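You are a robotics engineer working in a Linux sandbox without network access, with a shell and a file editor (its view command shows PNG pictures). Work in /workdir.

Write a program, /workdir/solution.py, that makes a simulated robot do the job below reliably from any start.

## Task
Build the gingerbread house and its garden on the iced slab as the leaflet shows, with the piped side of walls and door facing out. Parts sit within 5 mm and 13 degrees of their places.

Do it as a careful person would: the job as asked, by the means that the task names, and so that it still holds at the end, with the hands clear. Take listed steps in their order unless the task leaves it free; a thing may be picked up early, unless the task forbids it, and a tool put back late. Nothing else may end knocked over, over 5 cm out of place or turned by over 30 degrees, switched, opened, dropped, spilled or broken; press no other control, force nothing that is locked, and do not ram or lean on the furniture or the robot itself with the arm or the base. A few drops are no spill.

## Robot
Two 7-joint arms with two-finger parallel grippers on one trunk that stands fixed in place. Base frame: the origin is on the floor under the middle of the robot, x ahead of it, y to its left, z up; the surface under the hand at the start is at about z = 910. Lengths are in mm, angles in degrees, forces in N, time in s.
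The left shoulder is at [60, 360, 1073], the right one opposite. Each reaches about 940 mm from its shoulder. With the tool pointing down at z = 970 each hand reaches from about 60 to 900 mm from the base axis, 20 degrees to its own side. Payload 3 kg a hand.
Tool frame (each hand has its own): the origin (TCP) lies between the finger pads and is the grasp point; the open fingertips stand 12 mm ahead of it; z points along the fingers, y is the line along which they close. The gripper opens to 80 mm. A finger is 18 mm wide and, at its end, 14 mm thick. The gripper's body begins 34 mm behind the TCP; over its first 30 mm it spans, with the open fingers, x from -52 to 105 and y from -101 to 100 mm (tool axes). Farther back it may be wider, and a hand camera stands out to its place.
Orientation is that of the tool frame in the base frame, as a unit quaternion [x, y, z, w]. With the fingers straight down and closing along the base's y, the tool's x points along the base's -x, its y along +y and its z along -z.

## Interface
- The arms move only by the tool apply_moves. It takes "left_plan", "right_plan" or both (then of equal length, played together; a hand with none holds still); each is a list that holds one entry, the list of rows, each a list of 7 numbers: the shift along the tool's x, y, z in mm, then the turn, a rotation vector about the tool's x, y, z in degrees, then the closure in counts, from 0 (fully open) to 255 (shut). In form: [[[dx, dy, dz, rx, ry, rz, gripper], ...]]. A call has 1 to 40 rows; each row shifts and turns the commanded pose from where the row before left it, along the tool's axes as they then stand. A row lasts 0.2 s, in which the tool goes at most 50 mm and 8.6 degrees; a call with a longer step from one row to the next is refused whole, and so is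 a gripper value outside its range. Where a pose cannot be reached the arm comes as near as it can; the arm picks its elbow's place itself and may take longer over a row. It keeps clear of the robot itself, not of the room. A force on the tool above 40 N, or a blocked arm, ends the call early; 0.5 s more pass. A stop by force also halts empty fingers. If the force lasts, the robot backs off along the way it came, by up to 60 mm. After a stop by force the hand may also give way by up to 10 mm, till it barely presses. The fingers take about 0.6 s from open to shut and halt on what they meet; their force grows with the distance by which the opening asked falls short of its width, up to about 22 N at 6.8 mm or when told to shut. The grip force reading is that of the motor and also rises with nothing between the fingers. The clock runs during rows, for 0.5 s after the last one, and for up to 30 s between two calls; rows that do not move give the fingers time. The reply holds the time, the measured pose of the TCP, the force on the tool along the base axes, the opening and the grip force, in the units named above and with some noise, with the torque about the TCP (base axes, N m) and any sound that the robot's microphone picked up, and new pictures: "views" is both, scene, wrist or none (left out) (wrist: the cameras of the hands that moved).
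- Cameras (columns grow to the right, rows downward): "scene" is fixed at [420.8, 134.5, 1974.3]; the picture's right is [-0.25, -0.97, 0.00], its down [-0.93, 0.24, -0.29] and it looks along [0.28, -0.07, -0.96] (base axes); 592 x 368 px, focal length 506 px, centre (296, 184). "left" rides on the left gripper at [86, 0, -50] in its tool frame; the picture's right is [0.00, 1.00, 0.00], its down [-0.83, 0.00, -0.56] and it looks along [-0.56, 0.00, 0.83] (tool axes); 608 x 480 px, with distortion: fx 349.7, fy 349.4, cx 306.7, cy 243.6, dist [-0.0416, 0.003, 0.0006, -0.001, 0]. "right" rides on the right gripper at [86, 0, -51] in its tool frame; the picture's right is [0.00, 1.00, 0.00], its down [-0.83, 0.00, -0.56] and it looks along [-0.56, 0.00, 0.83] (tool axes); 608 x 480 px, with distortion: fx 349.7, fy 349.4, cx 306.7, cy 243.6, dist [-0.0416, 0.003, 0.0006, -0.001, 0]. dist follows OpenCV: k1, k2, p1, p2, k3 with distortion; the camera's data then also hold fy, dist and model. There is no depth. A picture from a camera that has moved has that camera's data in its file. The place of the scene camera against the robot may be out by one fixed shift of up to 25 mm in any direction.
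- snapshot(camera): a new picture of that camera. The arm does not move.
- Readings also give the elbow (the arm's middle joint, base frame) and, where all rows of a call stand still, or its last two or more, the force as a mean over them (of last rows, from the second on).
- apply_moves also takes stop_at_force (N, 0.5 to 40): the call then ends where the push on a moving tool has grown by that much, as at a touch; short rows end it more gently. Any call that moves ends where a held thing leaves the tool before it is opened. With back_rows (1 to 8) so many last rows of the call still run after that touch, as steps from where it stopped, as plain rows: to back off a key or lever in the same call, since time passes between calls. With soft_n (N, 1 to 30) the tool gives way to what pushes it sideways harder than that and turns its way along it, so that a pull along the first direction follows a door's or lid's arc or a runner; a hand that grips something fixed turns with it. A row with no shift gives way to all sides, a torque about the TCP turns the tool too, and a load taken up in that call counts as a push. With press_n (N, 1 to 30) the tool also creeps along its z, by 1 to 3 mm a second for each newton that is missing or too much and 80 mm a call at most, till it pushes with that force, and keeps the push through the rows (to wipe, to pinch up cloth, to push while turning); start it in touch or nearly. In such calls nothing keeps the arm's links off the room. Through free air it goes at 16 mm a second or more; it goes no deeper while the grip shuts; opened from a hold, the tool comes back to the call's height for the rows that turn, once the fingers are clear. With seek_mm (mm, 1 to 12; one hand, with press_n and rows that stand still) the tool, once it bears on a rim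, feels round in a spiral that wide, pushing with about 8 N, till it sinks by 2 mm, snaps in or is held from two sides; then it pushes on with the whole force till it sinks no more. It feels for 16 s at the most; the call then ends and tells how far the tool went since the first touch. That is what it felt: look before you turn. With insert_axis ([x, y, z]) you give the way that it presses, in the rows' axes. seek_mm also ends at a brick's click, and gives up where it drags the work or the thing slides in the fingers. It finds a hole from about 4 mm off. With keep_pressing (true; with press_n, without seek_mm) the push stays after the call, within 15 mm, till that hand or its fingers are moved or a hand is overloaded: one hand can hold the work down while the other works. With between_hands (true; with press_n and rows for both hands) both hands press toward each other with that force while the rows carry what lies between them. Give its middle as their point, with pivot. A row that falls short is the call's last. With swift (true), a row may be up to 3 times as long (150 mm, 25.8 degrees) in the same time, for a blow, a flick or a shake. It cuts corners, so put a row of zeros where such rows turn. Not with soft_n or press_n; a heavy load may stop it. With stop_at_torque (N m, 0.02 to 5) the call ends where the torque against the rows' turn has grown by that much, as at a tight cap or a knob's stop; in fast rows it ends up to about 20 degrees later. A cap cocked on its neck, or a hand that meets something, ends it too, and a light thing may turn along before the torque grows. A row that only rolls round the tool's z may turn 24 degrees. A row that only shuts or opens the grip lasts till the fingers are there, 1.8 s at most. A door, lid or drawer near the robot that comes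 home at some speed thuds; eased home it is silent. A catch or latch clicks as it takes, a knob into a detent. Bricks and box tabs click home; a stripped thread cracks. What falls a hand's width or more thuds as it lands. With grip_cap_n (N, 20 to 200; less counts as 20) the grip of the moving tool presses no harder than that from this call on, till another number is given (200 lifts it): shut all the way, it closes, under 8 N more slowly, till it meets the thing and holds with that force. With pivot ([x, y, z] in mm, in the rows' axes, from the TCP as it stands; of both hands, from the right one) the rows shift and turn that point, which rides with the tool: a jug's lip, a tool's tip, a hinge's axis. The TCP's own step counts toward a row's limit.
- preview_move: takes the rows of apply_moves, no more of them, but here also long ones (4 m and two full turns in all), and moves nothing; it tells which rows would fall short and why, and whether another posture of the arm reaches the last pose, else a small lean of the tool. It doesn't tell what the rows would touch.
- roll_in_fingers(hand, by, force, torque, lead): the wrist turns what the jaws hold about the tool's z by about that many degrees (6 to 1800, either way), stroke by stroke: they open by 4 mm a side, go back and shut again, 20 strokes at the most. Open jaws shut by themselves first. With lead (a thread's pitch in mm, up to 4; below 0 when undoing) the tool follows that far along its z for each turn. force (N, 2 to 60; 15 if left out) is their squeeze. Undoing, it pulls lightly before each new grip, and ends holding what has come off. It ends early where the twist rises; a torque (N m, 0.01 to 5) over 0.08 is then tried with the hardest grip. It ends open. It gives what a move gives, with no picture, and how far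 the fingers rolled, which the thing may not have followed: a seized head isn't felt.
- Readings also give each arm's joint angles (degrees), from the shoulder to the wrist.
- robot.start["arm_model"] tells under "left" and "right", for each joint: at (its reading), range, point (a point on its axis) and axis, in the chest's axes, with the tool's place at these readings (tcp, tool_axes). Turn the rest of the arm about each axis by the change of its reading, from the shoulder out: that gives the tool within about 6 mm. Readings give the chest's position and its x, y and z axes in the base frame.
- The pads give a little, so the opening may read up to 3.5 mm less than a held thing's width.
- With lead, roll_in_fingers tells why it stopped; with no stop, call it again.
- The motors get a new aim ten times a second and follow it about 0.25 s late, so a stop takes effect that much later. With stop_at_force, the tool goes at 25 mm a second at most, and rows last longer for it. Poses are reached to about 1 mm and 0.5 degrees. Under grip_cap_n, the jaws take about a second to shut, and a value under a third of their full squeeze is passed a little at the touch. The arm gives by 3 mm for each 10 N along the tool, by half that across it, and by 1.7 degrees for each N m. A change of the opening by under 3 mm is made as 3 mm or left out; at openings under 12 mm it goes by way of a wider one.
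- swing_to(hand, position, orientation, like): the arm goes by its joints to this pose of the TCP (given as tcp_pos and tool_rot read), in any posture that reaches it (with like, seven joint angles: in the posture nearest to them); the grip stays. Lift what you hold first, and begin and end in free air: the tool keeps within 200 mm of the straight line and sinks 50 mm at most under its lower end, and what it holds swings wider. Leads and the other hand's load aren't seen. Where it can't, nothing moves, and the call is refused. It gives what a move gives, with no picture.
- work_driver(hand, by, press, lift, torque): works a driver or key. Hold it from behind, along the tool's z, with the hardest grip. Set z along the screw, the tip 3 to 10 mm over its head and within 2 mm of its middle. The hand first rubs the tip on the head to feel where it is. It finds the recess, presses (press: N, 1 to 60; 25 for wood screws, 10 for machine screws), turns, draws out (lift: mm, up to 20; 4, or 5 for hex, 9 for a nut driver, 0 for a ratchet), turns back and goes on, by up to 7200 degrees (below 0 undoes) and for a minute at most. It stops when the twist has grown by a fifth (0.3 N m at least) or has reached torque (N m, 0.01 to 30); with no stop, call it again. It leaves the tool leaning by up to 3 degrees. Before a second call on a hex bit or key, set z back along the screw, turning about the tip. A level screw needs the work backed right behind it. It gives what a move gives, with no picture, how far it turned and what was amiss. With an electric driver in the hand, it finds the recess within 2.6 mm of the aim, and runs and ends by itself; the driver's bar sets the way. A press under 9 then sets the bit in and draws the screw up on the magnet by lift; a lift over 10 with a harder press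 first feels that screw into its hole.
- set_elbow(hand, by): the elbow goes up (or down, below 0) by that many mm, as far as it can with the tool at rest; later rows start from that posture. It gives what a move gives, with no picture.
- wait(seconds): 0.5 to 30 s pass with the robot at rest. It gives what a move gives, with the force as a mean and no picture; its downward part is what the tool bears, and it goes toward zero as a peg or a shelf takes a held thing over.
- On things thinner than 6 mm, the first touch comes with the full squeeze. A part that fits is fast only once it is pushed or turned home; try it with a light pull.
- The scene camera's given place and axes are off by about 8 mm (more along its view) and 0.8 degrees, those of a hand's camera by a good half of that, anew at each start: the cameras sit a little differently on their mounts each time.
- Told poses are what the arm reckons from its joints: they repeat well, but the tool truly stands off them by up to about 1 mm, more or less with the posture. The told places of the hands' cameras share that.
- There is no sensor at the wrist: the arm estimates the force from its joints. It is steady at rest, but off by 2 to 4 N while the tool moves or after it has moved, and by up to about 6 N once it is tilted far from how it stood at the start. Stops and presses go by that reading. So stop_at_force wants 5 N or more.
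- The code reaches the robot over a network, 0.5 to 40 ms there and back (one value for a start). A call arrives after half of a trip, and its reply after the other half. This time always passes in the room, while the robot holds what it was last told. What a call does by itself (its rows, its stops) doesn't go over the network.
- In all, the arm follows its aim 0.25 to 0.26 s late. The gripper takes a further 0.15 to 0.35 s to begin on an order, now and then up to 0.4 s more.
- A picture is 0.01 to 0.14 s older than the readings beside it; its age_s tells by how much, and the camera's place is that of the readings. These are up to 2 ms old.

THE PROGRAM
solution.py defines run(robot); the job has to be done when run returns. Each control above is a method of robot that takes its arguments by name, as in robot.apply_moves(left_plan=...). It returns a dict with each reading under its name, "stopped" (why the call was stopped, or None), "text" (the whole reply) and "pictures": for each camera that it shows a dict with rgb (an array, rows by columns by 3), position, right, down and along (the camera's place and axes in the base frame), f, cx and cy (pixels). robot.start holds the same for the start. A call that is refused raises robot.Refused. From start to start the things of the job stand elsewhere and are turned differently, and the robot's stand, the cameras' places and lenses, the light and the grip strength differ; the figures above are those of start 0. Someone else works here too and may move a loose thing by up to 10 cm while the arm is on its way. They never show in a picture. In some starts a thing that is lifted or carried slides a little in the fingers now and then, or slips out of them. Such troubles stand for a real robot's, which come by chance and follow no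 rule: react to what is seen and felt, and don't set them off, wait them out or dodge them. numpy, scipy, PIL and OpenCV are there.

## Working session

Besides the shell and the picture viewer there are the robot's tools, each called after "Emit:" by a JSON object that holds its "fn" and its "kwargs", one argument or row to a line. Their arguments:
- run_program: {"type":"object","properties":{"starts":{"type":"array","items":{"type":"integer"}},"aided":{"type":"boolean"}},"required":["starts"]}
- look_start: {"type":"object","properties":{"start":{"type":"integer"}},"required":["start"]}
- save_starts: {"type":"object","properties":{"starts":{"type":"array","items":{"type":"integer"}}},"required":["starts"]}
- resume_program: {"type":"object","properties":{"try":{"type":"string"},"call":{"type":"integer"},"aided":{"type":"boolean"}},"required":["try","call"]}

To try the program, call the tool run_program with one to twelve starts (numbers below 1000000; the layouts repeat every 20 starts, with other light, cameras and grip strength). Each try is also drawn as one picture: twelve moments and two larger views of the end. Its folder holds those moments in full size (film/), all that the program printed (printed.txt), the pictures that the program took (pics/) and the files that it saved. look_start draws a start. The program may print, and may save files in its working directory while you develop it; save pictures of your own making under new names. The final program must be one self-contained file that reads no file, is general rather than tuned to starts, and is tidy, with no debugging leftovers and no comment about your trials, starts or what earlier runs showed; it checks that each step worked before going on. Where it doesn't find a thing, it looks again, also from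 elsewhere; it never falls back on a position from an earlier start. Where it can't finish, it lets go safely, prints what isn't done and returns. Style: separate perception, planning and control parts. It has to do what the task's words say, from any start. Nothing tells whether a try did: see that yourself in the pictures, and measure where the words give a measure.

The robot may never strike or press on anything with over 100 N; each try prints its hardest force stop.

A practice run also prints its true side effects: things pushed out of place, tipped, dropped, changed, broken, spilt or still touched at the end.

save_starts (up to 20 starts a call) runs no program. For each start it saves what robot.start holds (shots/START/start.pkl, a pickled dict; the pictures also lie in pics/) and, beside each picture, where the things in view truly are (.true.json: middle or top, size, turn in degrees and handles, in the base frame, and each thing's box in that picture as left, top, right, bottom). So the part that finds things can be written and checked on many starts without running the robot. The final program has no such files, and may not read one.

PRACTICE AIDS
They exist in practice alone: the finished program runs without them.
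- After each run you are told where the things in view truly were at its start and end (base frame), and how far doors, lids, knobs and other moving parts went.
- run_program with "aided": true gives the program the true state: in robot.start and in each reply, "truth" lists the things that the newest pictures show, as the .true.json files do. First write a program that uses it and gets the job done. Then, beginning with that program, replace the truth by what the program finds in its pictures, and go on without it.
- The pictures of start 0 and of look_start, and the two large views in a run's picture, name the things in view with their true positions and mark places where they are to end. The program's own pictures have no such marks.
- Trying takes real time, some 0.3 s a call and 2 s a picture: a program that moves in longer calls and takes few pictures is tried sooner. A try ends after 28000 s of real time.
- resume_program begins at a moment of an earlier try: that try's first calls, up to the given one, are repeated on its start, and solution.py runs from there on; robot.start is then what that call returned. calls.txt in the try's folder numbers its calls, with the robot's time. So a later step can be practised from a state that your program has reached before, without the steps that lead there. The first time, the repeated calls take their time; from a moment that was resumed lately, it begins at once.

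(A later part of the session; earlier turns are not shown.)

```bash
cd /workdir && cat src/g_job.py
```

```text
# --------------------------------------------------------------------------------------------
# Control: taking, carrying and setting in parts, and sliding the slab and the rack
# --------------------------------------------------------------------------------------------


def persist(what, attempts, step, *arguments):
    """Does a step, again after each setback. Returns whether it worked in the end."""
    for _ in range(attempts):
        try:
            step(*arguments)
            return True
        except Setback as setback:
            print(f"Setback ({what}): {setback}.")
    return False


class Carry:
    """One part on its way as a plan's holds have it: in one hand, or passed on to the other."""

    def __init__(self, finder, part, plan):
        self.finder, self.rig, self.world, self.part = finder, finder.rig, finder.world, part
        self.source, *self.handover, self.target = plan
        self.arm, self.grip = self.source.arm, self.source.grip

    @property
    def in_hand(self):
        """The part's pose in the tool frame. A gumdrop's slight tilt is left out, as it drops onto its foot anyway."""
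        planned, local = inverse(self.grip.pose), self.part.local
        slight = self.part.kind in GUMDROP_KINDS.values() and angle_between(planned[:3, 2], local[:3, 2]) < 12
        return placed_at(local[:3, 3], planned) if slight else local

    def measure(self, doubt=0.4):
        return self.finder.measure(self.part, self.grip, self.arm, self.rig.other(self.arm), doubt)

    def find_in_hand(self):
        if not self.measure(3.0):
            raise Setback("it is not seen in the fingers")

    def still_held(self):
        """Whether the part is still in the fingers; if it has slipped out, it is taken to lie below them."""
        part = self.part
        if part.carrier is self.arm.hand and not self.arm.holds(self.grip.width):
            part.put_on(None)
            part.pose = shift(z=TABLE + 25 - part.middle[2]) @ part.pose
        return part.carrier is self.arm.hand

    def close_on(self, hold):
        """Comes in along the fingers to a hold and closes them on the part."""
        part, arm = self.part, hold.arm
        arm.set_opening(hold.gap)
        arm.follow([hold.tool @ shift(z=-35)], 12)
        if arm.feel_way(hold.tool, 5) > 3:
            arm.back_off()
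            raise Setback("the fingers met something on their way to it")
        if not arm.grasp(hold.grip.width, part.kind.squeeze):
            self.let_go(hold)
            raise Setback("the fingers find no hold on it")
        self.arm, self.grip = arm, hold.grip
        part.carrier, part.local = arm.hand, inverse(hold.grip.pose)

    def pick(self, shots):
        """Takes the part, which the pictures show, and lifts it clear."""
        part, arm, hold = self.part, self.arm, self.source
        on_part = inverse(part.pose) @ hold.part
        self.rig.make_way(arm, hold.tool)
        self.finder.confirm(part, shots, self.rig.look_from(arm, hold.tool @ shift(z=-STANDOFF)))
        hold.part = part.pose @ on_part
        self.close_on(hold)
        arm.follow([shift(z=HOVER) @ hold.tool], 5)
        if not arm.holds(hold.grip.width):
            arm.feel_way(hold.tool, 4)
            self.let_go(hold)
            raise Setback("it does not stay in the fingers")
        if self.handover:
            self.pass_on(*self.handover)

    def pass_on(self, give, take):
        """Hands the part over to the other hand; both arms then draw apart."""
        rig, part = self.rig, self.part
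        rig.withdraw(take.arm)
        rig.travel(give.arm, give.tool)
        rig.travel(take.arm, take.tool @ shift(z=-2 * STANDOFF))
        take.arm.set_opening(take.gap)
        self.find_in_hand()
        take.arm.follow([part.pose @ take.grip.pose @ shift(z=-STANDOFF)], 12)
        self.measure()
        take.part = part.pose
        self.close_on(take)
        self.let_go(give)
        give.arm.back_off()
        rig.withdraw(give.arm)
        rig.withdraw(take.arm)

    def let_go(self, hold):
        """Opens the fingers, at first only so far that the part can come to rest between them, and draws them back."""
        for gap in (min(hold.grip.width + 5, hold.gap), hold.gap):
            hold.arm.set_opening(gap)
        if self.part.carrier is hold.arm.hand:
            self.part.put_on(None)
        hold.arm.back_off()

    def set_down(self, hold):
        """Lowers the part to a pose, or till it meets something, and lets go."""
        tool = hold.part @ inverse(self.in_hand)
        self.rig.travel(self.arm, shift(z=HOVER) @ tool)
        self.arm.feel_way(tool, 4)
        self.let_go(hold)

    def put_back(self):
        """Sets the part down where it came from, or on a free spot if it has changed hands."""
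        if self.still_held():
            self.arm.rise(30)
            spots = (parking_for(self.world, self.part, rest) for rest in self.part.kind.rests[::-1])
            holds = filter(None, (spot.best_hold(self.arm, self.grip, 100) for spot in spots))
            self.set_down(self.source if self.arm is self.source.arm else next(holds, self.target))


class Insertion(Carry):
    """A carry to a part's seat, guided by the holder's camera and the other hand's."""

    def __init__(self, finder, part, plan):
        super().__init__(finder, part, plan)
        self.watcher = self.rig.other(self.target.arm)
        self.goal = inverse(self.world.slab.pose) @ self.target.part

    def tool_for(self, offset):
        """The tool's pose that holds the part at an offset from its goal on the slab."""
        return self.world.slab.pose @ shift(*offset) @ self.goal @ inverse(self.in_hand)

    def watching_pose(self, hover):
        """Where the other camera best sees the part go in, clear of the holder's way to a point over the seat."""
        rig, part = self.rig, self.part
        tools = [self.tool_for(stage) for stage in part.stages]
        sights = [(Thing(part.name, part.shape, part.colours, tool @ part.local),
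                   [*self.world.scene(part), Thing("hand", self.arm.hand.shape, pose=tool)],
                   (tool @ CAMERA_IN_TOOL)[:3, 3]) for tool in tools]
        path = np.concatenate([rig.path_to(self.arm, self.tool_for(hover))[::-3], tools])
        views = rig.viewpoints(self.watcher, sights[-1][0].middle, (230, 280, 340), path)
        return views.best_for(sights, self.watcher.pose)

    def approach(self):
        """Posts the other camera, checks the slab with it, and takes the part over its seat."""
        rig, hover = self.rig, self.part.stages[0] + HOVER * UP
        for _ in range(3):
            try:
                post = self.watching_pose(hover)
            except Setback:
                rig.withdraw(self.arm)
                post = self.watching_pose(hover)
            if self.finder.follow(self.world.slab, [rig.look_from(self.watcher, post)]) < 10:
                rig.travel(self.arm, self.tool_for(hover))
                rig.travel(self.watcher, post)
                return
        raise Setback("the slab does not stay in one place")

    def line_up(self, offset):
        """Brings the part exactly to an offset from its goal, as both cameras see it."""
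        around = Surroundings(self.world, self.part, self.part.pose[None])
        for tolerance in (2.5, 5, 8, 12):
            if around.room(self.tool_for((0, 0, 0)), self.target.gap) < -1:
                raise Setback("it has slid so far in the fingers that the hand has no room")
            tool = self.tool_for(offset)
            self.arm.settle(tool, self.part.local[:3, 3])
            self.measure()
            if stride(tool, self.tool_for(offset)) < tolerance:
                self.arm.settle(self.tool_for(offset), self.part.local[:3, 3])
                return
        raise Setback("it does not hold still in the fingers")

    def lower(self):
        """Takes the part over its seat and down into it, till it bears lightly on it."""
        part, arm = self.part, self.arm
        if not self.still_held():
            return
        self.approach()
        self.find_in_hand()
        for stage, onward in itertools.pairwise([*part.stages, -UP]):
            self.line_up(stage)
            if arm.feel_way(self.tool_for(onward)) > 4:
                break
        self.measure()
        distance, angle = misfit(part, self.world.slab.pose @ self.goal)
        if distance > 3 or np.radians(angle) * part.shape.radius > 6:
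            arm.follow([shift(z=HOVER) @ arm.pose], 5)
            raise Setback(f"it stopped {distance:.0f} mm and {angle:.0f} degrees from its place")

    def set_in(self):
        part = self.part
        lowered = persist(f"lowering the {part.name}", 2, self.lower)
        if not self.still_held():
            raise Setback("it slipped out of the fingers")
        if not lowered:
            raise Setback("it does not go in as it is held")
        self.let_go(self.target)
        part.pose = self.world.slab.pose @ part.seat
        if not self.finder.in_place(part, [self.rig.shot(self.watcher), self.rig.look_from(self.arm, self.arm.pose)]):
            raise Setback("it is not seen in its place after it was let go")


class Slider:
    """Slides the slab or the rack over the table with the left hand, and keeps count of how far.

    The fingertips bear on a handle point of the tray. Work on it has to be within a reach of the shoulder.
    """

    def __init__(self, finder, tray, handle, reach):
        self.finder, self.rig, self.world, self.tray = finder, finder.rig, finder.world, tray
        self.handle, self.reach = handle, reach
        self.arm, self.moved = self.rig.left, np.zeros(3)

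    def relocate(self, move):
        """Finds the tray again after it was meant to slide by a move."""
        tray, before = self.tray, self.tray.middle
        tray.pose = shift(*move) @ tray.pose
        self.finder.refind(tray, self.arm)
        self.moved += tray.middle - before

    def draw_near(self, pose):
        """Draws the tray till work at a pose on it is near enough. Returns whether that was needed."""
        tray, arm = self.tray, self.arm
        for attempt in range(4):
            others = [thing for thing in self.world.scene(tray) if thing.carrier is not tray]
            move = plan_draw(tray, arm.shoulder, (pose[0, 3], 0, 0), self.reach, others)
            tool = tray.pose @ shift(*self.handle) @ DOWN @ shift(z=-FINGERTIP)
            if np.linalg.norm(move) < 15 or Surroundings(self.world, tray, tray.pose[None]).room(tool, 80) < 2:
                return attempt > 0
            self.rig.make_way(arm, shift(*move) @ tool)
            if self.finder.follow(tray, [self.rig.look_from(arm, shift(z=HOVER) @ tool)]) < 8:
                self.rig.travel(arm, shift(z=HOVER) @ tool)
                arm.press(shift(z=-4) @ tool)
                arm.play(paced([arm.pose, shift(*move + 6 * unit(move)) @ arm.pose], 6))
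                arm.rise(30)
                self.relocate(move)
        return True

    def push_back(self):
        """Pushes the slab by its front edge to near where it stood."""
        slab, arm = self.tray, self.arm
        for _ in range(3):
            ahead = slab.pose[:3, 0]
            move = -(self.moved @ ahead + 8) * ahead
            if np.linalg.norm(self.moved) < 35 or move @ ahead < 8:
                return
            tool = slab.pose @ shift(-166.5, 0, -7) @ turn(y=160) @ shift(9, 0, -FINGERTIP)
            self.rig.look_from(arm, shift(*-15 * ahead) @ tool)
            arm.feel_way(shift(*3 * ahead) @ tool, 2)
            arm.play(paced([arm.pose, shift(*move) @ tool], 4), stop_at_force=25)
            arm.play(paced([arm.pose, shift(*-20 * ahead) @ arm.pose], 6))
            self.relocate(move)
        raise Setback("it does not slide")


# --------------------------------------------------------------------------------------------
# The job
# --------------------------------------------------------------------------------------------


class Builder:
    """Carries out the leaflet's steps in their order, and tries again where one does not work."""

    def __init__(self, robot):
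        self.world = world = World()
        self.rig = Rig(robot, world)
        self.finder = Finder(self.rig)
        self.slab = Slider(self.finder, world.slab, (-128, 0, 0), 765)
        self.rack = Slider(self.finder, world.rack, (-215, -135, 8), 780)
        self.mishap = False

    def steps(self):
        """The slab goes back to its place before the fences and sticks are set, as these tip easily."""
        parts = self.world.parts
        loose = [part for part in parts if part.home is None]
        settings = [(f"set in the {part.name}", self.add, part) for part in parts]
        return [("look round", self.finder.survey),
                *[(f"find the {part.name}", self.finder.locate, part) for part in loose],
                *[(f"ready the {part.name}", self.ready, part) for part in loose],
                *settings[:-4], ("push the slab back", self.slab.push_back), *settings[-4:],
                ("check all parts", self.review, parts)]

    def build(self):
        steps = self.steps()
        while steps and persist(steps[0][0], 6, *steps[0][1:]):
            steps.pop(0)
        clearing_up = [("push the slab back", self.slab.push_back),
                       *[(f"take the {arm.side} hand away", self.rig.withdraw, arm) for arm in self.rig.arms]]
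        steps += [step for step in clearing_up if not persist(step[0], 3, *step[1:])]
        print("Not done: " + "; ".join(step[0] for step in steps) + "." if steps else "The house and its garden stand.")

    @contextlib.contextmanager
    def holding(self, carry, shots):
        """Picks a part up, and puts it back if it is still in the hand afterwards."""
        try:
            carry.pick(shots)
            yield
        finally:
            persist(f"put the {carry.part.name} back", 3, carry.put_back)

    def plan(self, part, target):
        """The holds that take a part to a target: with one hand if that is possible, else with both."""
        source, spot = source_of(self.world, part), apply(self.world.slab.pose, (-200, 0, 100))
        arms, grips = self.rig.arms, part.kind.grips + spare_grips(part)
        return (plan_transfer(arms, part.kind.grips, source, target, 12) or plan_transfer(arms, grips, source, target)
                or plan_handover(arms, grips, source, target, spot, self.rig.heights(22)))

    def rearrange(self, part, shots, beside_slab=False):
        """Makes a part easier to take: sets it down on a free spot, or else drags it into the open."""
        rests = [rest for rest in part.kind.rests if resting_height(part.shape, rest) < 15]
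        plan = next(filter(None, (self.plan(part, parking_for(self.world, part, rest, beside_slab)) for rest in rests)), None)
        if plan:
            carry = Carry(self.finder, part, plan)
            with self.holding(carry, shots):
                carry.set_down(carry.target)
        else:
            self.drag(part, shots)

    def drag(self, part, shots):
        """Drags a part under the shut fingertips, which bear only very lightly on a soft one."""
        plan = plan_drag(self.rig.arms, self.world, part)
        if not plan:
            raise Setback("no hand can take it as it lies")
        arm, tool, move = plan
        self.rig.make_way(arm, shift(*move) @ tool)
        self.finder.confirm(part, shots, self.rig.look_from(arm, shift(z=STANDOFF) @ tool))
        arm.set_opening(0)
        arm.follow([shift(z=10) @ tool], 10)
        arm.feel_way(shift(z=-1.2 if part.kind.squeeze else -3) @ tool)
        part.put_on(None)
        part.pose = shift(*move) @ part.pose
        arm.play(paced([arm.pose, shift(*move) @ arm.pose], 6), stop_at_force=15)
        arm.rise(30)

    def ready(self, part):
        """Sees to it that a loose part is out of the slab's way and, if it is a gumdrop, on its foot."""
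        for _ in range(3):
            upright = part.known and (part.kind is WAFERS or part.pose[2, 2] > 0.9)
            if upright and not in_slabs_way(self.world, apply(part.pose, part.shape.corners)):
                return
            self.rearrange(part, self.finder.locate(part), beside_slab=True)
            self.finder.locate(part)
        raise Setback("it does not come to rest as wanted")

    def add(self, part):
        """Sets in the next part. After a mishap with it, those that stood already are checked first."""
        earlier = self.world.parts[:self.world.parts.index(part)]
        if self.mishap and earlier:
            self.finder.locate(part)
            self.review(earlier)
        self.mishap = True
        self.install(part)
        self.mishap = False

    def install(self, part):
        """Brings a part to its seat from wherever it is, in several goes if it lies awkwardly."""
        slab = self.world.slab
        for _ in range(3):
            shots = self.finder.locate(part)
            if seated(part, slab):
                part.put_on(slab)
                return
            drawn = [self.slab.draw_near(part.seat), part.carrier is self.world.rack and self.rack.draw_near(part.local)]
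            if any(drawn):
                shots = self.finder.locate(part)
            plan = self.plan(part, seat_of(self.world, part))
            if plan:
                insertion = Insertion(self.finder, part, plan)
                with self.holding(insertion, shots):
                    insertion.set_in()
                return
            self.rearrange(part, shots)
        raise Setback("no hand can take it to its place")

    def review(self, parts):
        """Looks at the work from all round, and sets in again those of some parts that are out of place."""
        slab = self.world.slab
        shots = [self.rig.look_at(arm, slab.middle + 20 * UP, 280, *side)
                 for arm in self.rig.arms for side in ((-50, 50), (0, 45), (50, 50))]
        self.finder.follow(slab, shots)
        for part in [part for part in parts if not (part.known and self.finder.in_place(part, shots))]:
            self.install(part)


def run(robot):
    Builder(robot).build()
```

```bash
cd /workdir && cat src/d_planning.py
```

```text
# --------------------------------------------------------------------------------------------
# Planning: reach, clearance, routes, viewpoints and grasps
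# --------------------------------------------------------------------------------------------

DOWN = turn(y=180)
STANDOFF = 60.0
FULL_REACH = 712.0
UPPER_ARM, FOREARM, WRIST_OFFSET, WRIST_TO_TCP = 326.6, 392.8, 88.0, 207.0
HAND_BALLS = np.array([(0, y, -70, 45) for y in (-68, -23, 23, 68)]
                      + [(88, 0, -70, 32), (0, 0, -15, 45), (0, 0, -140, 55), (0, 0, -215, 62)], float)
UNDERSIDE = unit(box((-1, 0, 1), (-1, 0, 1), (-1,)))


class Posture:
    """How an arm stands, elbow up, for each of a stack of tool poses."""

    def __init__(self, shoulder, poses):
        self.poses = poses = np.reshape(poses, (-1, 4, 4))
        axis = poses[:, :3, 2]
        forearm = unit(poses[:, :3, 3] - WRIST_TO_TCP * axis - shoulder)
        for _ in range(4):
            outwards = unit(forearm - axis * dot(forearm, axis))
            wrist = poses[:, :3, 3] - WRIST_TO_TCP * axis - WRIST_OFFSET * outwards
            along, span = unit(wrist - shoulder), np.linalg.norm(wrist - shoulder, axis=1, keepdims=True)
            above, length = unit(UP - along * along[:, 2:]), np.clip(span, 200, UPPER_ARM + FOREARM - 1)
            ahead = (UPPER_ARM ** 2 - FOREARM ** 2 + length ** 2) / (2 * length)
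            rise = np.sqrt(UPPER_ARM ** 2 - ahead ** 2)
            slope = np.arctan2(rise, length - ahead) + np.radians(12.1)
            forearm = along * np.cos(slope) - above * np.sin(slope)
        elbow = shoulder + ahead * along + rise * above
        self.reach, self.bend = span[:, 0], angle_between(forearm, axis)
        self.swivel = angle_between(np.cross(forearm, axis), np.cross(above, along))
        roll = np.degrees(np.arctan2(dot(outwards, poses[:, :3, 1]), -dot(outwards, poses[:, :3, 0])))[:, 0]
        self.roll = (225 - np.sign(shoulder[1]) * roll) % 360 - 225
        self.links = np.stack([elbow + (wrist - elbow) * share for share in np.linspace(0, 1, 6)], 1)

    @property
    def strain(self):
        """Zero for an easy pose, growing towards the joints' ends, and infinite beyond them."""
        shares = np.array([(self.reach - 680) / (FULL_REACH - 680), (400 - self.reach) / 100, (40 - self.bend) / 32,
                           (self.bend - 140) / 25, (self.swivel - 60) / 50, (np.abs(self.roll + 45) - 120) / 35])
        return np.where(shares.max(0) > 1, np.inf, 2 * (np.maximum(shares, 0) ** 2).sum(0))

    @property
    def underside(self):
        return np.concatenate([self.links[:, k, None] + 70 * UNDERSIDE for k in (3, 4, 5)], 1)

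    def balls(self):
        """Centres and radii of balls that cover the arm."""
        centres = np.concatenate([self.links, apply(self.poses, HAND_BALLS[:, :3])], 1)
        return centres, np.r_[np.full(self.links.shape[1], 75), HAND_BALLS[:, 3]]

    def room_from(self, other):
        """For each pose, the distance to the nearest part of another arm's postures."""
        (mine, radii), (theirs, _) = self.balls(), other.balls()
        distances = np.linalg.norm(mine[:, None, :, None] - theirs[None, :, None], axis=-1)
        return (distances - radii[:, None] - radii).min((1, 2, 3))

    def forearm_room(self, other):
        """For each pose, the forearm's distance from another arm in its pose of the same index."""
        theirs, radii = other.balls()
        return (np.linalg.norm(self.links[:, :, None] - theirs[:, None], axis=-1) - 75 - radii).min((1, 2))


class HeightMap:
    """The heights that a travelling hand has to stay above: the things' tops with a margin."""

    CELL, CORNER, SIZE = 4.0, np.array([0.0, -900.0]), (350, 450)

    def __init__(self, things, margin, lowest):
        tops = np.full(self.SIZE, -np.inf, np.float32)
        for thing in things:
            points = apply(thing.pose, thing.shape.cloud)
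            np.maximum.at(tops, self.cells(points), points[:, 2])
        width = 2 * round(margin / self.CELL) + 1
        grown = cv2.dilate(tops, cv2.getStructuringElement(cv2.MORPH_ELLIPSE, (width, width)))
        self.heights = np.maximum(grown + margin, lowest)

    def cells(self, points):
        cells = np.clip(((points[..., :2] - self.CORNER) / self.CELL).astype(int), 0, np.subtract(self.SIZE, 1))
        return cells[..., 0], cells[..., 1]

    def lift(self, posture, points):
        """How far each pose has to rise for the arm, and points that ride on the tool, to be clear."""
        points = np.concatenate([apply(posture.poses, points), posture.underside], 1)
        return np.maximum((self.heights[self.cells(points)] - points[..., 2]).max(1), 0)


def hand_points(gap):
    cloud = hand_shape(10 * int(np.ceil(gap / 10))).cloud
    return cloud[cloud[:, 2] > -112]


def stride(a, b):
    """The length of a move, with a degree counted as five millimetres."""
    step = untwist(inverse(a) @ b)
    return max(np.linalg.norm(step[:3]), 5 * np.linalg.norm(step[3:]))


def blend(a, b, share):
    return a @ twist(share * untwist(inverse(a) @ b))


def glide(shoulder, start, end):
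    """Close poses from start to end in a straight line, rolling the way that the wrist can follow."""
    tilt = aligning(start[:3, 2], end[:3, 2])
    roll = untwist(inverse(tilt @ start) @ end)[5]
    paths = []
    for way in (roll, roll - np.copysign(360, roll)):
        shares = np.linspace(0, 1, int(max(stride(start, end), 5 * abs(way)) / 12) + 2)
        paths.append(np.array([placed_at(start[:3, 3] + share * (end - start)[:3, 3],
                                         twist(share * untwist(tilt)) @ start @ turn(z=share * way)) for share in shares]))
    return min(paths, key=lambda path: np.abs(np.diff(Posture(shoulder, path).roll)).max() > 180)


def eased(shoulder, path):
    """The path with the tool leaning outwards wherever the arm would not reach otherwise."""
    path = path.copy()
    for _ in range(40):
        for k in np.nonzero(Posture(shoulder, path).reach > FULL_REACH + 1)[0]:
            axis = unit(np.cross(path[k, :3, 3] - shoulder, UP))
            path[k] = about(path[k, :3, 3], turn(*axis)) @ path[k]
    return path


def route(shoulder, start, end, points, heights):
    """A path that rises as far as needed, crosses over all that is in the way, and comes down."""
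    path = glide(shoulder, start, end)
    for _ in range(3):
        levels = path[:, 2, 3] + heights.lift(Posture(shoulder, eased(shoulder, path)), points)
        path[:, 2, 3] = np.minimum(np.maximum.accumulate(levels), np.maximum.accumulate(levels[::-1])[::-1])
        steps = np.arange(len(path))
        path[:, 2, 3] = (path[:, 2, 3] - 12 * np.abs(steps[:, None] - steps)).max(1)
    rise, descent = glide(shoulder, start, path[0]), glide(shoulder, path[-1], end)
    return np.concatenate([[start], eased(shoulder, np.concatenate([rise[1:-1], path, descent[1:-1]])), [end]])


class Viewpoints:
    """The poses from which an arm's camera can look at a point, clear of the scene and the other arm."""

    def __init__(self, shoulder, point, distances, heights, other=None):
        grid = np.array(list(itertools.product(range(-180, 180, 15), range(25, 100, 10), distances, (0, -14, 14))))
        azimuth, depression = np.radians(grid[:, :2].T)
        sights = np.c_[np.cos(depression) * np.cos(azimuth), np.cos(depression) * np.sin(azimuth), -np.sin(depression)]
        eyes = point - grid[:, 2:3] * sights
        poses = np.tile(np.eye(4), (len(grid), 1, 1))
        poses[:, :3, :3] = Rotation.from_euler("ZY", np.c_[grid[:, 0], 124 + grid[:, 1] + grid[:, 3]], True).as_matrix()
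        poses[:, :3, 3] = eyes - poses[:, :3, :3] @ CAMERA_IN_TOOL[:3, 3]
        costs = Posture(shoulder, poses).strain + np.abs(grid[:, 3]) / 20
        keep = np.nonzero(np.isfinite(costs))[0]
        posture = Posture(shoulder, poses[keep])
        free = heights.lift(posture, hand_points(80)[::3]) <= 0
        keep = keep[free if other is None else free & (posture.room_from(other) > 35)]
        self.point, self.poses, self.eyes, self.costs = point, poses[keep], eyes[keep], costs[keep]

    def nearest(self, azimuth, depression):
        """The pose that looks most nearly in the given direction."""
        wish = apply(turn(z=azimuth) @ turn(y=depression), (1, 0, 0))
        askew = (np.degrees(np.arctan2(-self.poses[:, 0, 1], self.poses[:, 1, 1])) - azimuth + 180) % 360 - 180
        return self.poses[np.argmin(self.costs + angle_between(self.point - self.eyes, wish) / 6 + np.abs(askew) / 30)]

    def best_for(self, sights, start):
        """The pose whose pictures tell most about a thing's pose.

        Each sight gives the thing at one of its stations, the other things, and another eye that sees it there.
        """
        known = [np.diag(np.array([5, 5, 5, 8, 8, 8]) ** -2.0) + information(*sight) for sight in sights]
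        costs = self.costs + np.array([stride(start, pose) for pose in self.poses]) / 500
        lever = np.r_[1, 1, 1, np.full(3, np.radians(sights[0][0].shape.radius))] ** 2
        tried = []
        for k in np.argsort(costs):
            if len(tried) < 30 and all(np.linalg.norm(self.eyes[k] - self.eyes[j]) > 70 for _, j in tried):
                doubts = [np.diag(inverse(before + information(thing, others, self.eyes[k]))) @ lever
                          for before, (thing, others, _) in zip(known, sights)]
                tried.append((3 * np.log(doubts).mean() + costs[k], k))
        return self.poses[min(tried)[1]]


def information(thing, others, eye):
    """The normal matrix that a picture from eye would add to the fit of a thing's pose."""
    total = np.zeros((6, 6))
    for colour in thing.colours:
        local, across = outline(thing, colour, others, eye)
        pull = across / dot(across, across)
        slopes = np.c_[pull, np.radians(np.cross(local - thing.shape.middle, pull))]
        total += slopes.T @ slopes
    return total


class Surroundings:
    """The things near some poses of a part, for exact checks of a hand's clearance."""

    def __init__(self, world, part, poses):
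        things, middles, backdrop = world.scene(part), apply(poses, [part.shape.middle]), world.backdrop
        near = [thing for thing in things if np.linalg.norm(thing.middle - middles, axis=-1).min() < thing.shape.radius + 170]
        self.trays = [(inverse(thing.pose), thing.shape) for thing in near if not isinstance(thing, Part)]
        self.edges, self.points = (
            np.vstack([np.zeros((0, 3))] + [apply(thing.pose, thing.shape.cloud if of_parts else thing.shape.edges[0])
                                            for thing in near if isinstance(thing, Part) == of_parts])
            for of_parts in (False, True))
        self.backdrop, self.heights = backdrop, HeightMap(things, 10, TABLE + 20)

    def room(self, pose, gap):
        """The hand's distance from the surroundings, up to 8 mm; that from table and trays counts double."""
        corners = apply(pose, hand_shape(gap).corners)
        low = corners[corners[:, 2] < TABLE + 32]
        room = 2 * min([corners[:, 2].min() - TABLE]
                       + [shape.distance(apply(back, low)).min() for back, shape in self.trays if len(low)])
        if room > 1:
            room = min(room, hand_room(pose, gap, self.points))
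        return min(room, 2 * hand_room(pose, gap, self.edges)) if room > 1 else room

    def hindrance(self, shoulder, tools):
        """For each tool pose, the cost of the arm's strain and of its nearness to the scene and the leaflet."""
        posture = Posture(shoulder, tools)
        corners = apply(inverse(self.backdrop.pose) @ tools, hand_shape(40).corners)
        depths = -self.backdrop.shape.distance(corners.reshape(-1, 3)).reshape(len(tools), -1).min(1)
        costs = np.maximum(posture.strain, Posture(shoulder, shift(z=20) @ tools).strain) + np.maximum(depths, 0) / 10
        return np.where(self.heights.lift(posture, np.zeros((0, 3))) > 0, np.inf, costs)


def hand_room(pose, gap, points):
    """The hand's distance from points, counted up to 8 mm."""
    local = pose[:3, :3].T @ (points - pose[:3, 3]).T
    x, y, z = np.abs(local[0]), np.abs(local[1]), local[2]
    near = ((z < -26) & (((x < 31) & (y < 110)) | ((y < 27) & (x < 115)))) | ((z < 20) & (x < 19) & (y < gap / 2 + 34))
    return hand_shape(gap).distance(local.T[near]).min(initial=8.0) if near.any() else 8.0


@dataclass
class Hold:
    """An arm's grip on a part at some pose, and the opening with which the fingers come or go."""
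    cost: float
    arm: object
    grip: Grip
    part: np.ndarray
    gap: int

    @property
    def tool(self):
        return self.part @ self.grip.pose


class Station:
    """One end of a part's way: the poses that it may have there, each with a cost.

    Where it is picked up, it may be lying otherwise till the fingers shut.
    """

    def __init__(self, world, part, poses, costs, lying=None):
        self.part, self.poses, self.costs, self.lying = part, poses, costs, lying
        self.around = Surroundings(world, part, poses)

    @functools.cache
    def arm_costs(self, arm, grip):
        across = np.maximum(-self.poses[:, 1, 3] * np.sign(arm.shoulder[1]), 0) / 100
        return self.around.hindrance(arm.shoulder, self.poses @ grip.pose) + self.costs + across

    def best_hold(self, arm, grip, limit):
        """The hold with this arm and grip that is easiest and has most room, if one costs less than limit."""
        best, costs = None, self.arm_costs(arm, grip)
        for k in np.argsort(costs):
            if not costs[k] < limit:
                break
            tool = self.poses[k] @ grip.pose
            own_points = apply(self.poses[k] if self.lying is None else self.lying, self.part.shape.cloud)
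            shut_room = self.around.room(tool, round(grip.width))
            for play in (9, 6, 3.5):
                gap, cost = min(80, round(grip.width + 2 * play)), costs[k] + (9 - play) / 6
                needed = max(6 / (max(limit - cost, 0) + 1), 1)
                room = min(shut_room, 2 * hand_room(tool, gap, own_points)) if cost < limit and shut_room > needed else 0
                for step in (0, 15, 35, STANDOFF):
                    for way in (tool @ shift(z=-step), shift(z=step) @ tool)[:1 + bool(step)]:
                        room = min(room, self.around.room(way, gap)) if room > needed else room
                if room > needed:
                    limit = cost + max(6 / room - 1, 0)
                    best = Hold(limit, arm, grip, self.poses[k], gap)
        return best


def level(part):
    """A part's pose; one with several like sides is turned about its own axis so that its y axis lies most nearly level."""
    if part.kind.round:
        return part.pose @ turn(z=heading(part.pose[2, :2]))
    return min(part.pose @ part.kind.symmetries, key=lambda pose: abs(pose[2, 1]))


def tip_towards(pose, direction):
    """The shift of a tool that brings the fingertips' foremost edge in a direction to where the TCP was."""
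    return shift(-9 * np.sign(np.round(pose[:3, 0] @ direction, 3)), 0, -FINGERTIP)


def spare_grips(part):
    """Grips from above on the spans of a part as it lies; the shallower ones stop just short of the table."""
    grips, down = [], -level(part)[2, :3]
    for closing, width, point in part.kind.spans:
        towards = unit(down - closing * (down @ closing))
        for depth in (2.3, 6) * bool(towards @ down > 0.6):
            grips += [Grip(shift(*depth * towards) @ grip.pose @ tip_towards(grip.pose, towards), width, grip.cost)
                      for grip in pinches(closing, width, [point], range(-45, 46, 15), cost=4 - depth / 6, towards=towards)]
    return grips


def source_of(world, part):
    """Where a part is picked up. A lying rod swings into line as the fingers shut."""
    poses = level(part) @ part.kind.symmetries
    swings = (0, -12, 12, -24, 24) if part.kind is WAFERS else (0,)
    return Station(world, part, np.concatenate([about(part.middle, turn(z=swing)) @ poses for swing in swings]),
                   np.repeat(np.abs(swings) / 4, len(poses)), part.pose)


def plan_transfer(arms, grips, source, target, limit=24.0):
    """The holds, at pick and put, with which one hand most easily takes a part from a source to a target."""
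    options = [(grip.cost + source.arm_costs(arm, grip).min() + target.arm_costs(arm, grip).min(), arm, grip)
               for arm, grip in itertools.product(arms, grips)]
    best = None
    for bound, arm, grip in sorted(options, key=lambda option: option[0]):
        if bound >= limit:
            break
        pick = source.best_hold(arm, grip, limit - grip.cost - target.arm_costs(arm, grip).min())
        put = pick and target.best_hold(arm, grip, limit - grip.cost - pick.cost)
        if put:
            best, limit = [pick, put], grip.cost + pick.cost + put.cost - 0.3
    return best


@functools.cache
def room_between_hands(giving, taking):
    """How near two hands on one part come to each other while one arrives and the other leaves."""
    points, other = hand_points(giving.width + 18)[::3], hand_shape(min(80, round(taking.width + 18)))
    return min(other.distance(apply(inverse(taking.pose @ shift(z=-come)) @ giving.pose @ shift(z=-go), points)).min()
               for come, go in ((0, 0), (30, 0), (STANDOFF, 0), (0, 30), (0, STANDOFF)))


def meeting(part, pick, put, spot, heights):
    """The cost and the part's pose for passing it from one hand to the other above a spot."""
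    poses = ANY_TURNS @ shift(*-part.shape.middle)
    poses[:, :3, 3] += spot
    slants = np.array([angle_between((poses @ hold.grip.pose)[:, :3, 2], -UP) for hold in (pick, put)])
    poses, costs = poses[slants.max(0) < 110], ((slants / 60) ** 2).sum(0)[slants.max(0) < 110]
    if not len(poses):
        return np.inf, None
    poses[:, 2, 3] += np.max([heights.lift(Posture(hold.arm.shoulder, poses @ hold.grip.pose), hand_shape(80).corners)
                              for hold in (pick, put)], 0)
    for back in (0, 2 * STANDOFF):
        giver, taker = (Posture(hold.arm.shoulder, poses @ hold.grip.pose @ shift(z=-back)) for hold in (pick, put))
        room = np.minimum(giver.forearm_room(taker), taker.forearm_room(giver))
        costs = costs + (giver.strain + taker.strain) / 2 + np.maximum(60 - room, 0) / 10
    return costs.min(), poses[costs.argmin()]


def plan_handover(arms, grips, source, target, spot, heights, limit=36.0):
    """The holds with which one hand picks a part up and gives it above a spot, and the other takes and puts it."""
    picks, puts = (list(filter(None, (station.best_hold(arm, grip, 16) for arm, grip in itertools.product(arms, choice))))
                   for station, choice in ((source, grips), (target, source.part.kind.grips)))
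    pairs = [(pick.grip.cost + pick.cost + 2 * (put.grip.cost + put.cost), pick, put)
             for pick, put in itertools.product(picks, puts) if pick.arm is not put.arm]
    best = None
    for bound, pick, put in sorted(pairs, key=lambda pair: pair[0])[:600]:
        room = room_between_hands(pick.grip, put.grip) if bound < limit else 0
        if room > 5 and bound + 40 / room < limit:
            cost, pose = meeting(source.part, pick, put, spot, heights)
            if bound + 40 / room + cost < limit:
                give, take = (Hold(cost, hold.arm, hold.grip, pose, min(80, round(hold.grip.width + 18))) for hold in (pick, put))
                best, limit = [pick, give, take, put], bound + 40 / room + cost - 0.5
    return best


def seat_of(world, part):
    """Where a part may be let go in or just over its seat."""
    seats, lifts = world.slab.pose @ part.seat @ part.kind.symmetries, (0, 2, 4, 6)
    return Station(world, part, np.concatenate([shift(z=lift) @ seats for lift in lifts]), np.repeat(lifts, len(seats)))


def settled(part, pose, trays):
    """A part's pose after it has sunk straight onto the tray or the table under its middle."""
    above = np.r_[apply(pose, part.shape.middle)[:2], TABLE + 100]
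    surface = max(above[2] - cast(trays, above, above - UP[None])[0][0], TABLE)
    return shift(z=surface - apply(pose, part.shape.corners)[:, 2].min()) @ pose


def clearance(part, pose, things):
    """The least distance of a part at a pose from things, leaving out what it merely rests on."""
    points = apply(shift(z=3) @ pose, part.shape.cloud)
    return min((thing.shape.distance(apply(inverse(thing.pose), points)).min() for thing in things
                if np.linalg.norm(thing.middle - points[0]) < thing.shape.radius + 2 * part.shape.radius + 15), default=15)


def in_slabs_way(world, points, margin=0.0):
    """Whether any of the points lies on the slab or where it may be drawn to."""
    points = apply(inverse(world.slab.pose), points)[..., :2]
    return (np.abs(points - (-105, 0)) < np.add((225, 170), margin)).all(-1).any()


def parking_for(world, part, rest, beside_slab=False):
    """Where a part may be let go lying in a given way: on a free spot of the board or near the table's front.

    A gumdrop may lean a little, since it then drops onto its foot.
    """
    others = [thing for thing in world.scene(part) if thing is not world.board]
    points = np.vstack([apply(thing.pose, thing.shape.cloud) for thing in others])
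    zones = [apply(world.board.pose, box(range(-88, -57, 10), range(25, 160, 10), (0,)))] * int(part.shape.radius < 60)
    zones += [box((430,), range(y, y + 200, 20), (TABLE,)) for y in ((-320, 140) if beside_slab else (-200, 20))]
    leans = (0, 10, 20, 30) if part.kind in GUMDROP_KINDS.values() else (0,)
    goals, costs = [], []
    for spots in zones:
        spot = max(spots, key=lambda spot: np.linalg.norm((points - spot)[:, :2], axis=1).min())
        for yaw, lean in itertools.product(range(0, 360, 15), leans):
            goal = placed_at(spot, turn(z=yaw) @ turn(y=-lean) @ rest) @ shift(*-part.shape.middle)
            goals.append(shift(z=1) @ settled(part, goal, [world.board]))
            in_the_way = beside_slab and in_slabs_way(world, apply(goal, part.shape.corners), 10)
            costs.append((lean / 15) ** 2 + max(12 - clearance(part, goals[-1], others), 0)
                         + max(3 - clearance(part, goals[-1], [world.board]), 0) * 5 + 100 * in_the_way)
    return Station(world, part, np.array(goals), np.array(costs))


def openness(arms, part, pose, obstacles):
    """How well a part lies for being taken, in mm: with room from the points that stand higher, and within easy reach."""
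    points = apply(pose, part.shape.cloud)
    room = KDTree(obstacles[obstacles[:, 2] > points[:, 2].min() + 3, :2]).query(points[:, :2])[0].min()
    reach = min(np.linalg.norm(points.mean(0) - arm.shoulder) for arm in arms)
    return min(room, 70) - max(reach - 640, 0) / 3


def drag_moves(arms, world, part):
    """The level moves that bring a part into the open, over known table and past other things, best first."""
    others, trays = world.scene(part), [world.slab, world.rack, world.board]
    obstacles = np.vstack([apply(thing.pose, thing.shape.cloud) for thing in others])
    least, before = min(clearance(part, part.pose, others), 2) - 1.5, openness(arms, part, part.pose, obstacles)
    ups = [pose[:3, :3] @ rest[2, :3] for pose in part.pose @ part.kind.symmetries for rest in part.kind.rests]
    flat = about(part.middle, aligning(max(ups, key=lambda up: up[2]), UP)) @ part.pose
    options = []
    for way in np.vstack([(tray.pose @ spins(24 if tray is world.slab else 4))[:, :3, 0] for tray in trays]):
        for length in range(10, 261, 10):
            end = settled(part, shift(*length * way) @ flat, trays)
            safe = np.abs(apply(np.array([end, part.pose]), [part.shape.middle])[:, 0, :2] - (650, 0)) / (230, 420)
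            if safe[0].max() > max(safe[1].max(), 1) or clearance(part, shift(*length * way) @ part.pose, others) < least:
                break
            gain = openness(arms, part, end, obstacles) - before
            options += [(length / 8 - gain, length * way)] * bool(gain > 5)
    return [move for _, move in sorted(options, key=lambda option: option[0])]


def plan_drag(arms, world, part):
    """The arm, tool pose and level move with which shut fingertips, bearing on a part, drag it into the open."""
    cloud = apply(part.pose, part.shape.cloud)
    spots = (part.middle + box(*[np.array([0, -0.4, 0.4]) * part.shape.radius] * 2, (0,)))[:, :2]
    under = [cloud[np.linalg.norm(cloud[:, :2] - spot, axis=1) < 5] for spot in spots]
    tops = [np.r_[points[:, :2].mean(0), points[:, 2].max()] for points in under if len(points) > 3]
    tools = np.array([shift(*top) @ spin @ lean @ tip_towards(lean, -UP) for top in tops
                      for lean in (turn(y=180), turn(y=200), turn(y=160), turn(y=220)) for spin in spins(12)])
    for move in drag_moves(arms, world, part)[:40]:
        around = Surroundings(world, part, np.array([part.pose, shift(*move) @ part.pose]))
        costs = np.array([around.hindrance(arm.shoulder, tools) + around.hindrance(arm.shoulder, shift(*move) @ tools)
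                          for arm in arms]) + np.arange(len(tools)) / 50
        for a, t in zip(*np.unravel_index(np.argsort(costs, None), costs.shape)):
            steps = [*np.linspace(0, 1, 6)[:, None] * move, 30 * UP, 60 * UP, move + 30 * UP]
            if costs[a, t] < 20 and all(around.room(shift(*step) @ tools[t], 0) > 3 for step in steps):
                return arms[a], tools[t], move
    return None


def footprint_room(tray, others, move):
    """The least distance from other things that a tray keeps while it slides by a level move."""
    points = np.vstack([apply(thing.pose, thing.shape.cloud) for thing in others])
    points = apply(inverse(tray.pose), points[points[:, 2] < TABLE + 25])
    low, high = tray.shape.corners.min(0)[:2], tray.shape.corners.max(0)[:2]
    steps = np.linspace(0, 1, 12)[:, None, None] * (move @ tray.pose[:3, :3])[:2]
    return np.maximum(low - points[:, :2] + steps, points[:, :2] - steps - high).max(2).min()


def plan_draw(tray, shoulder, point, reach, others):
    """The shortest slide of a tray, clear of other things, that brings a point on it within reach of a shoulder."""
    moves = box(range(0, -241, -8), range(-32, 33, 8), (0,))
    excess = np.linalg.norm((apply(tray.pose, point) + moves - shoulder)[:, :2], axis=1) - reach
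    costs = np.linalg.norm(moves * [1, 1.5, 1], axis=1) + 20 * np.maximum(excess, 0)
    wanted = min(footprint_room(tray, others, np.zeros(3)), 8)
    return moves[min(np.argsort(costs)[:100],
                     key=lambda k: costs[k] + 15 * max(wanted - footprint_room(tray, others, moves[k]), 0))]
```

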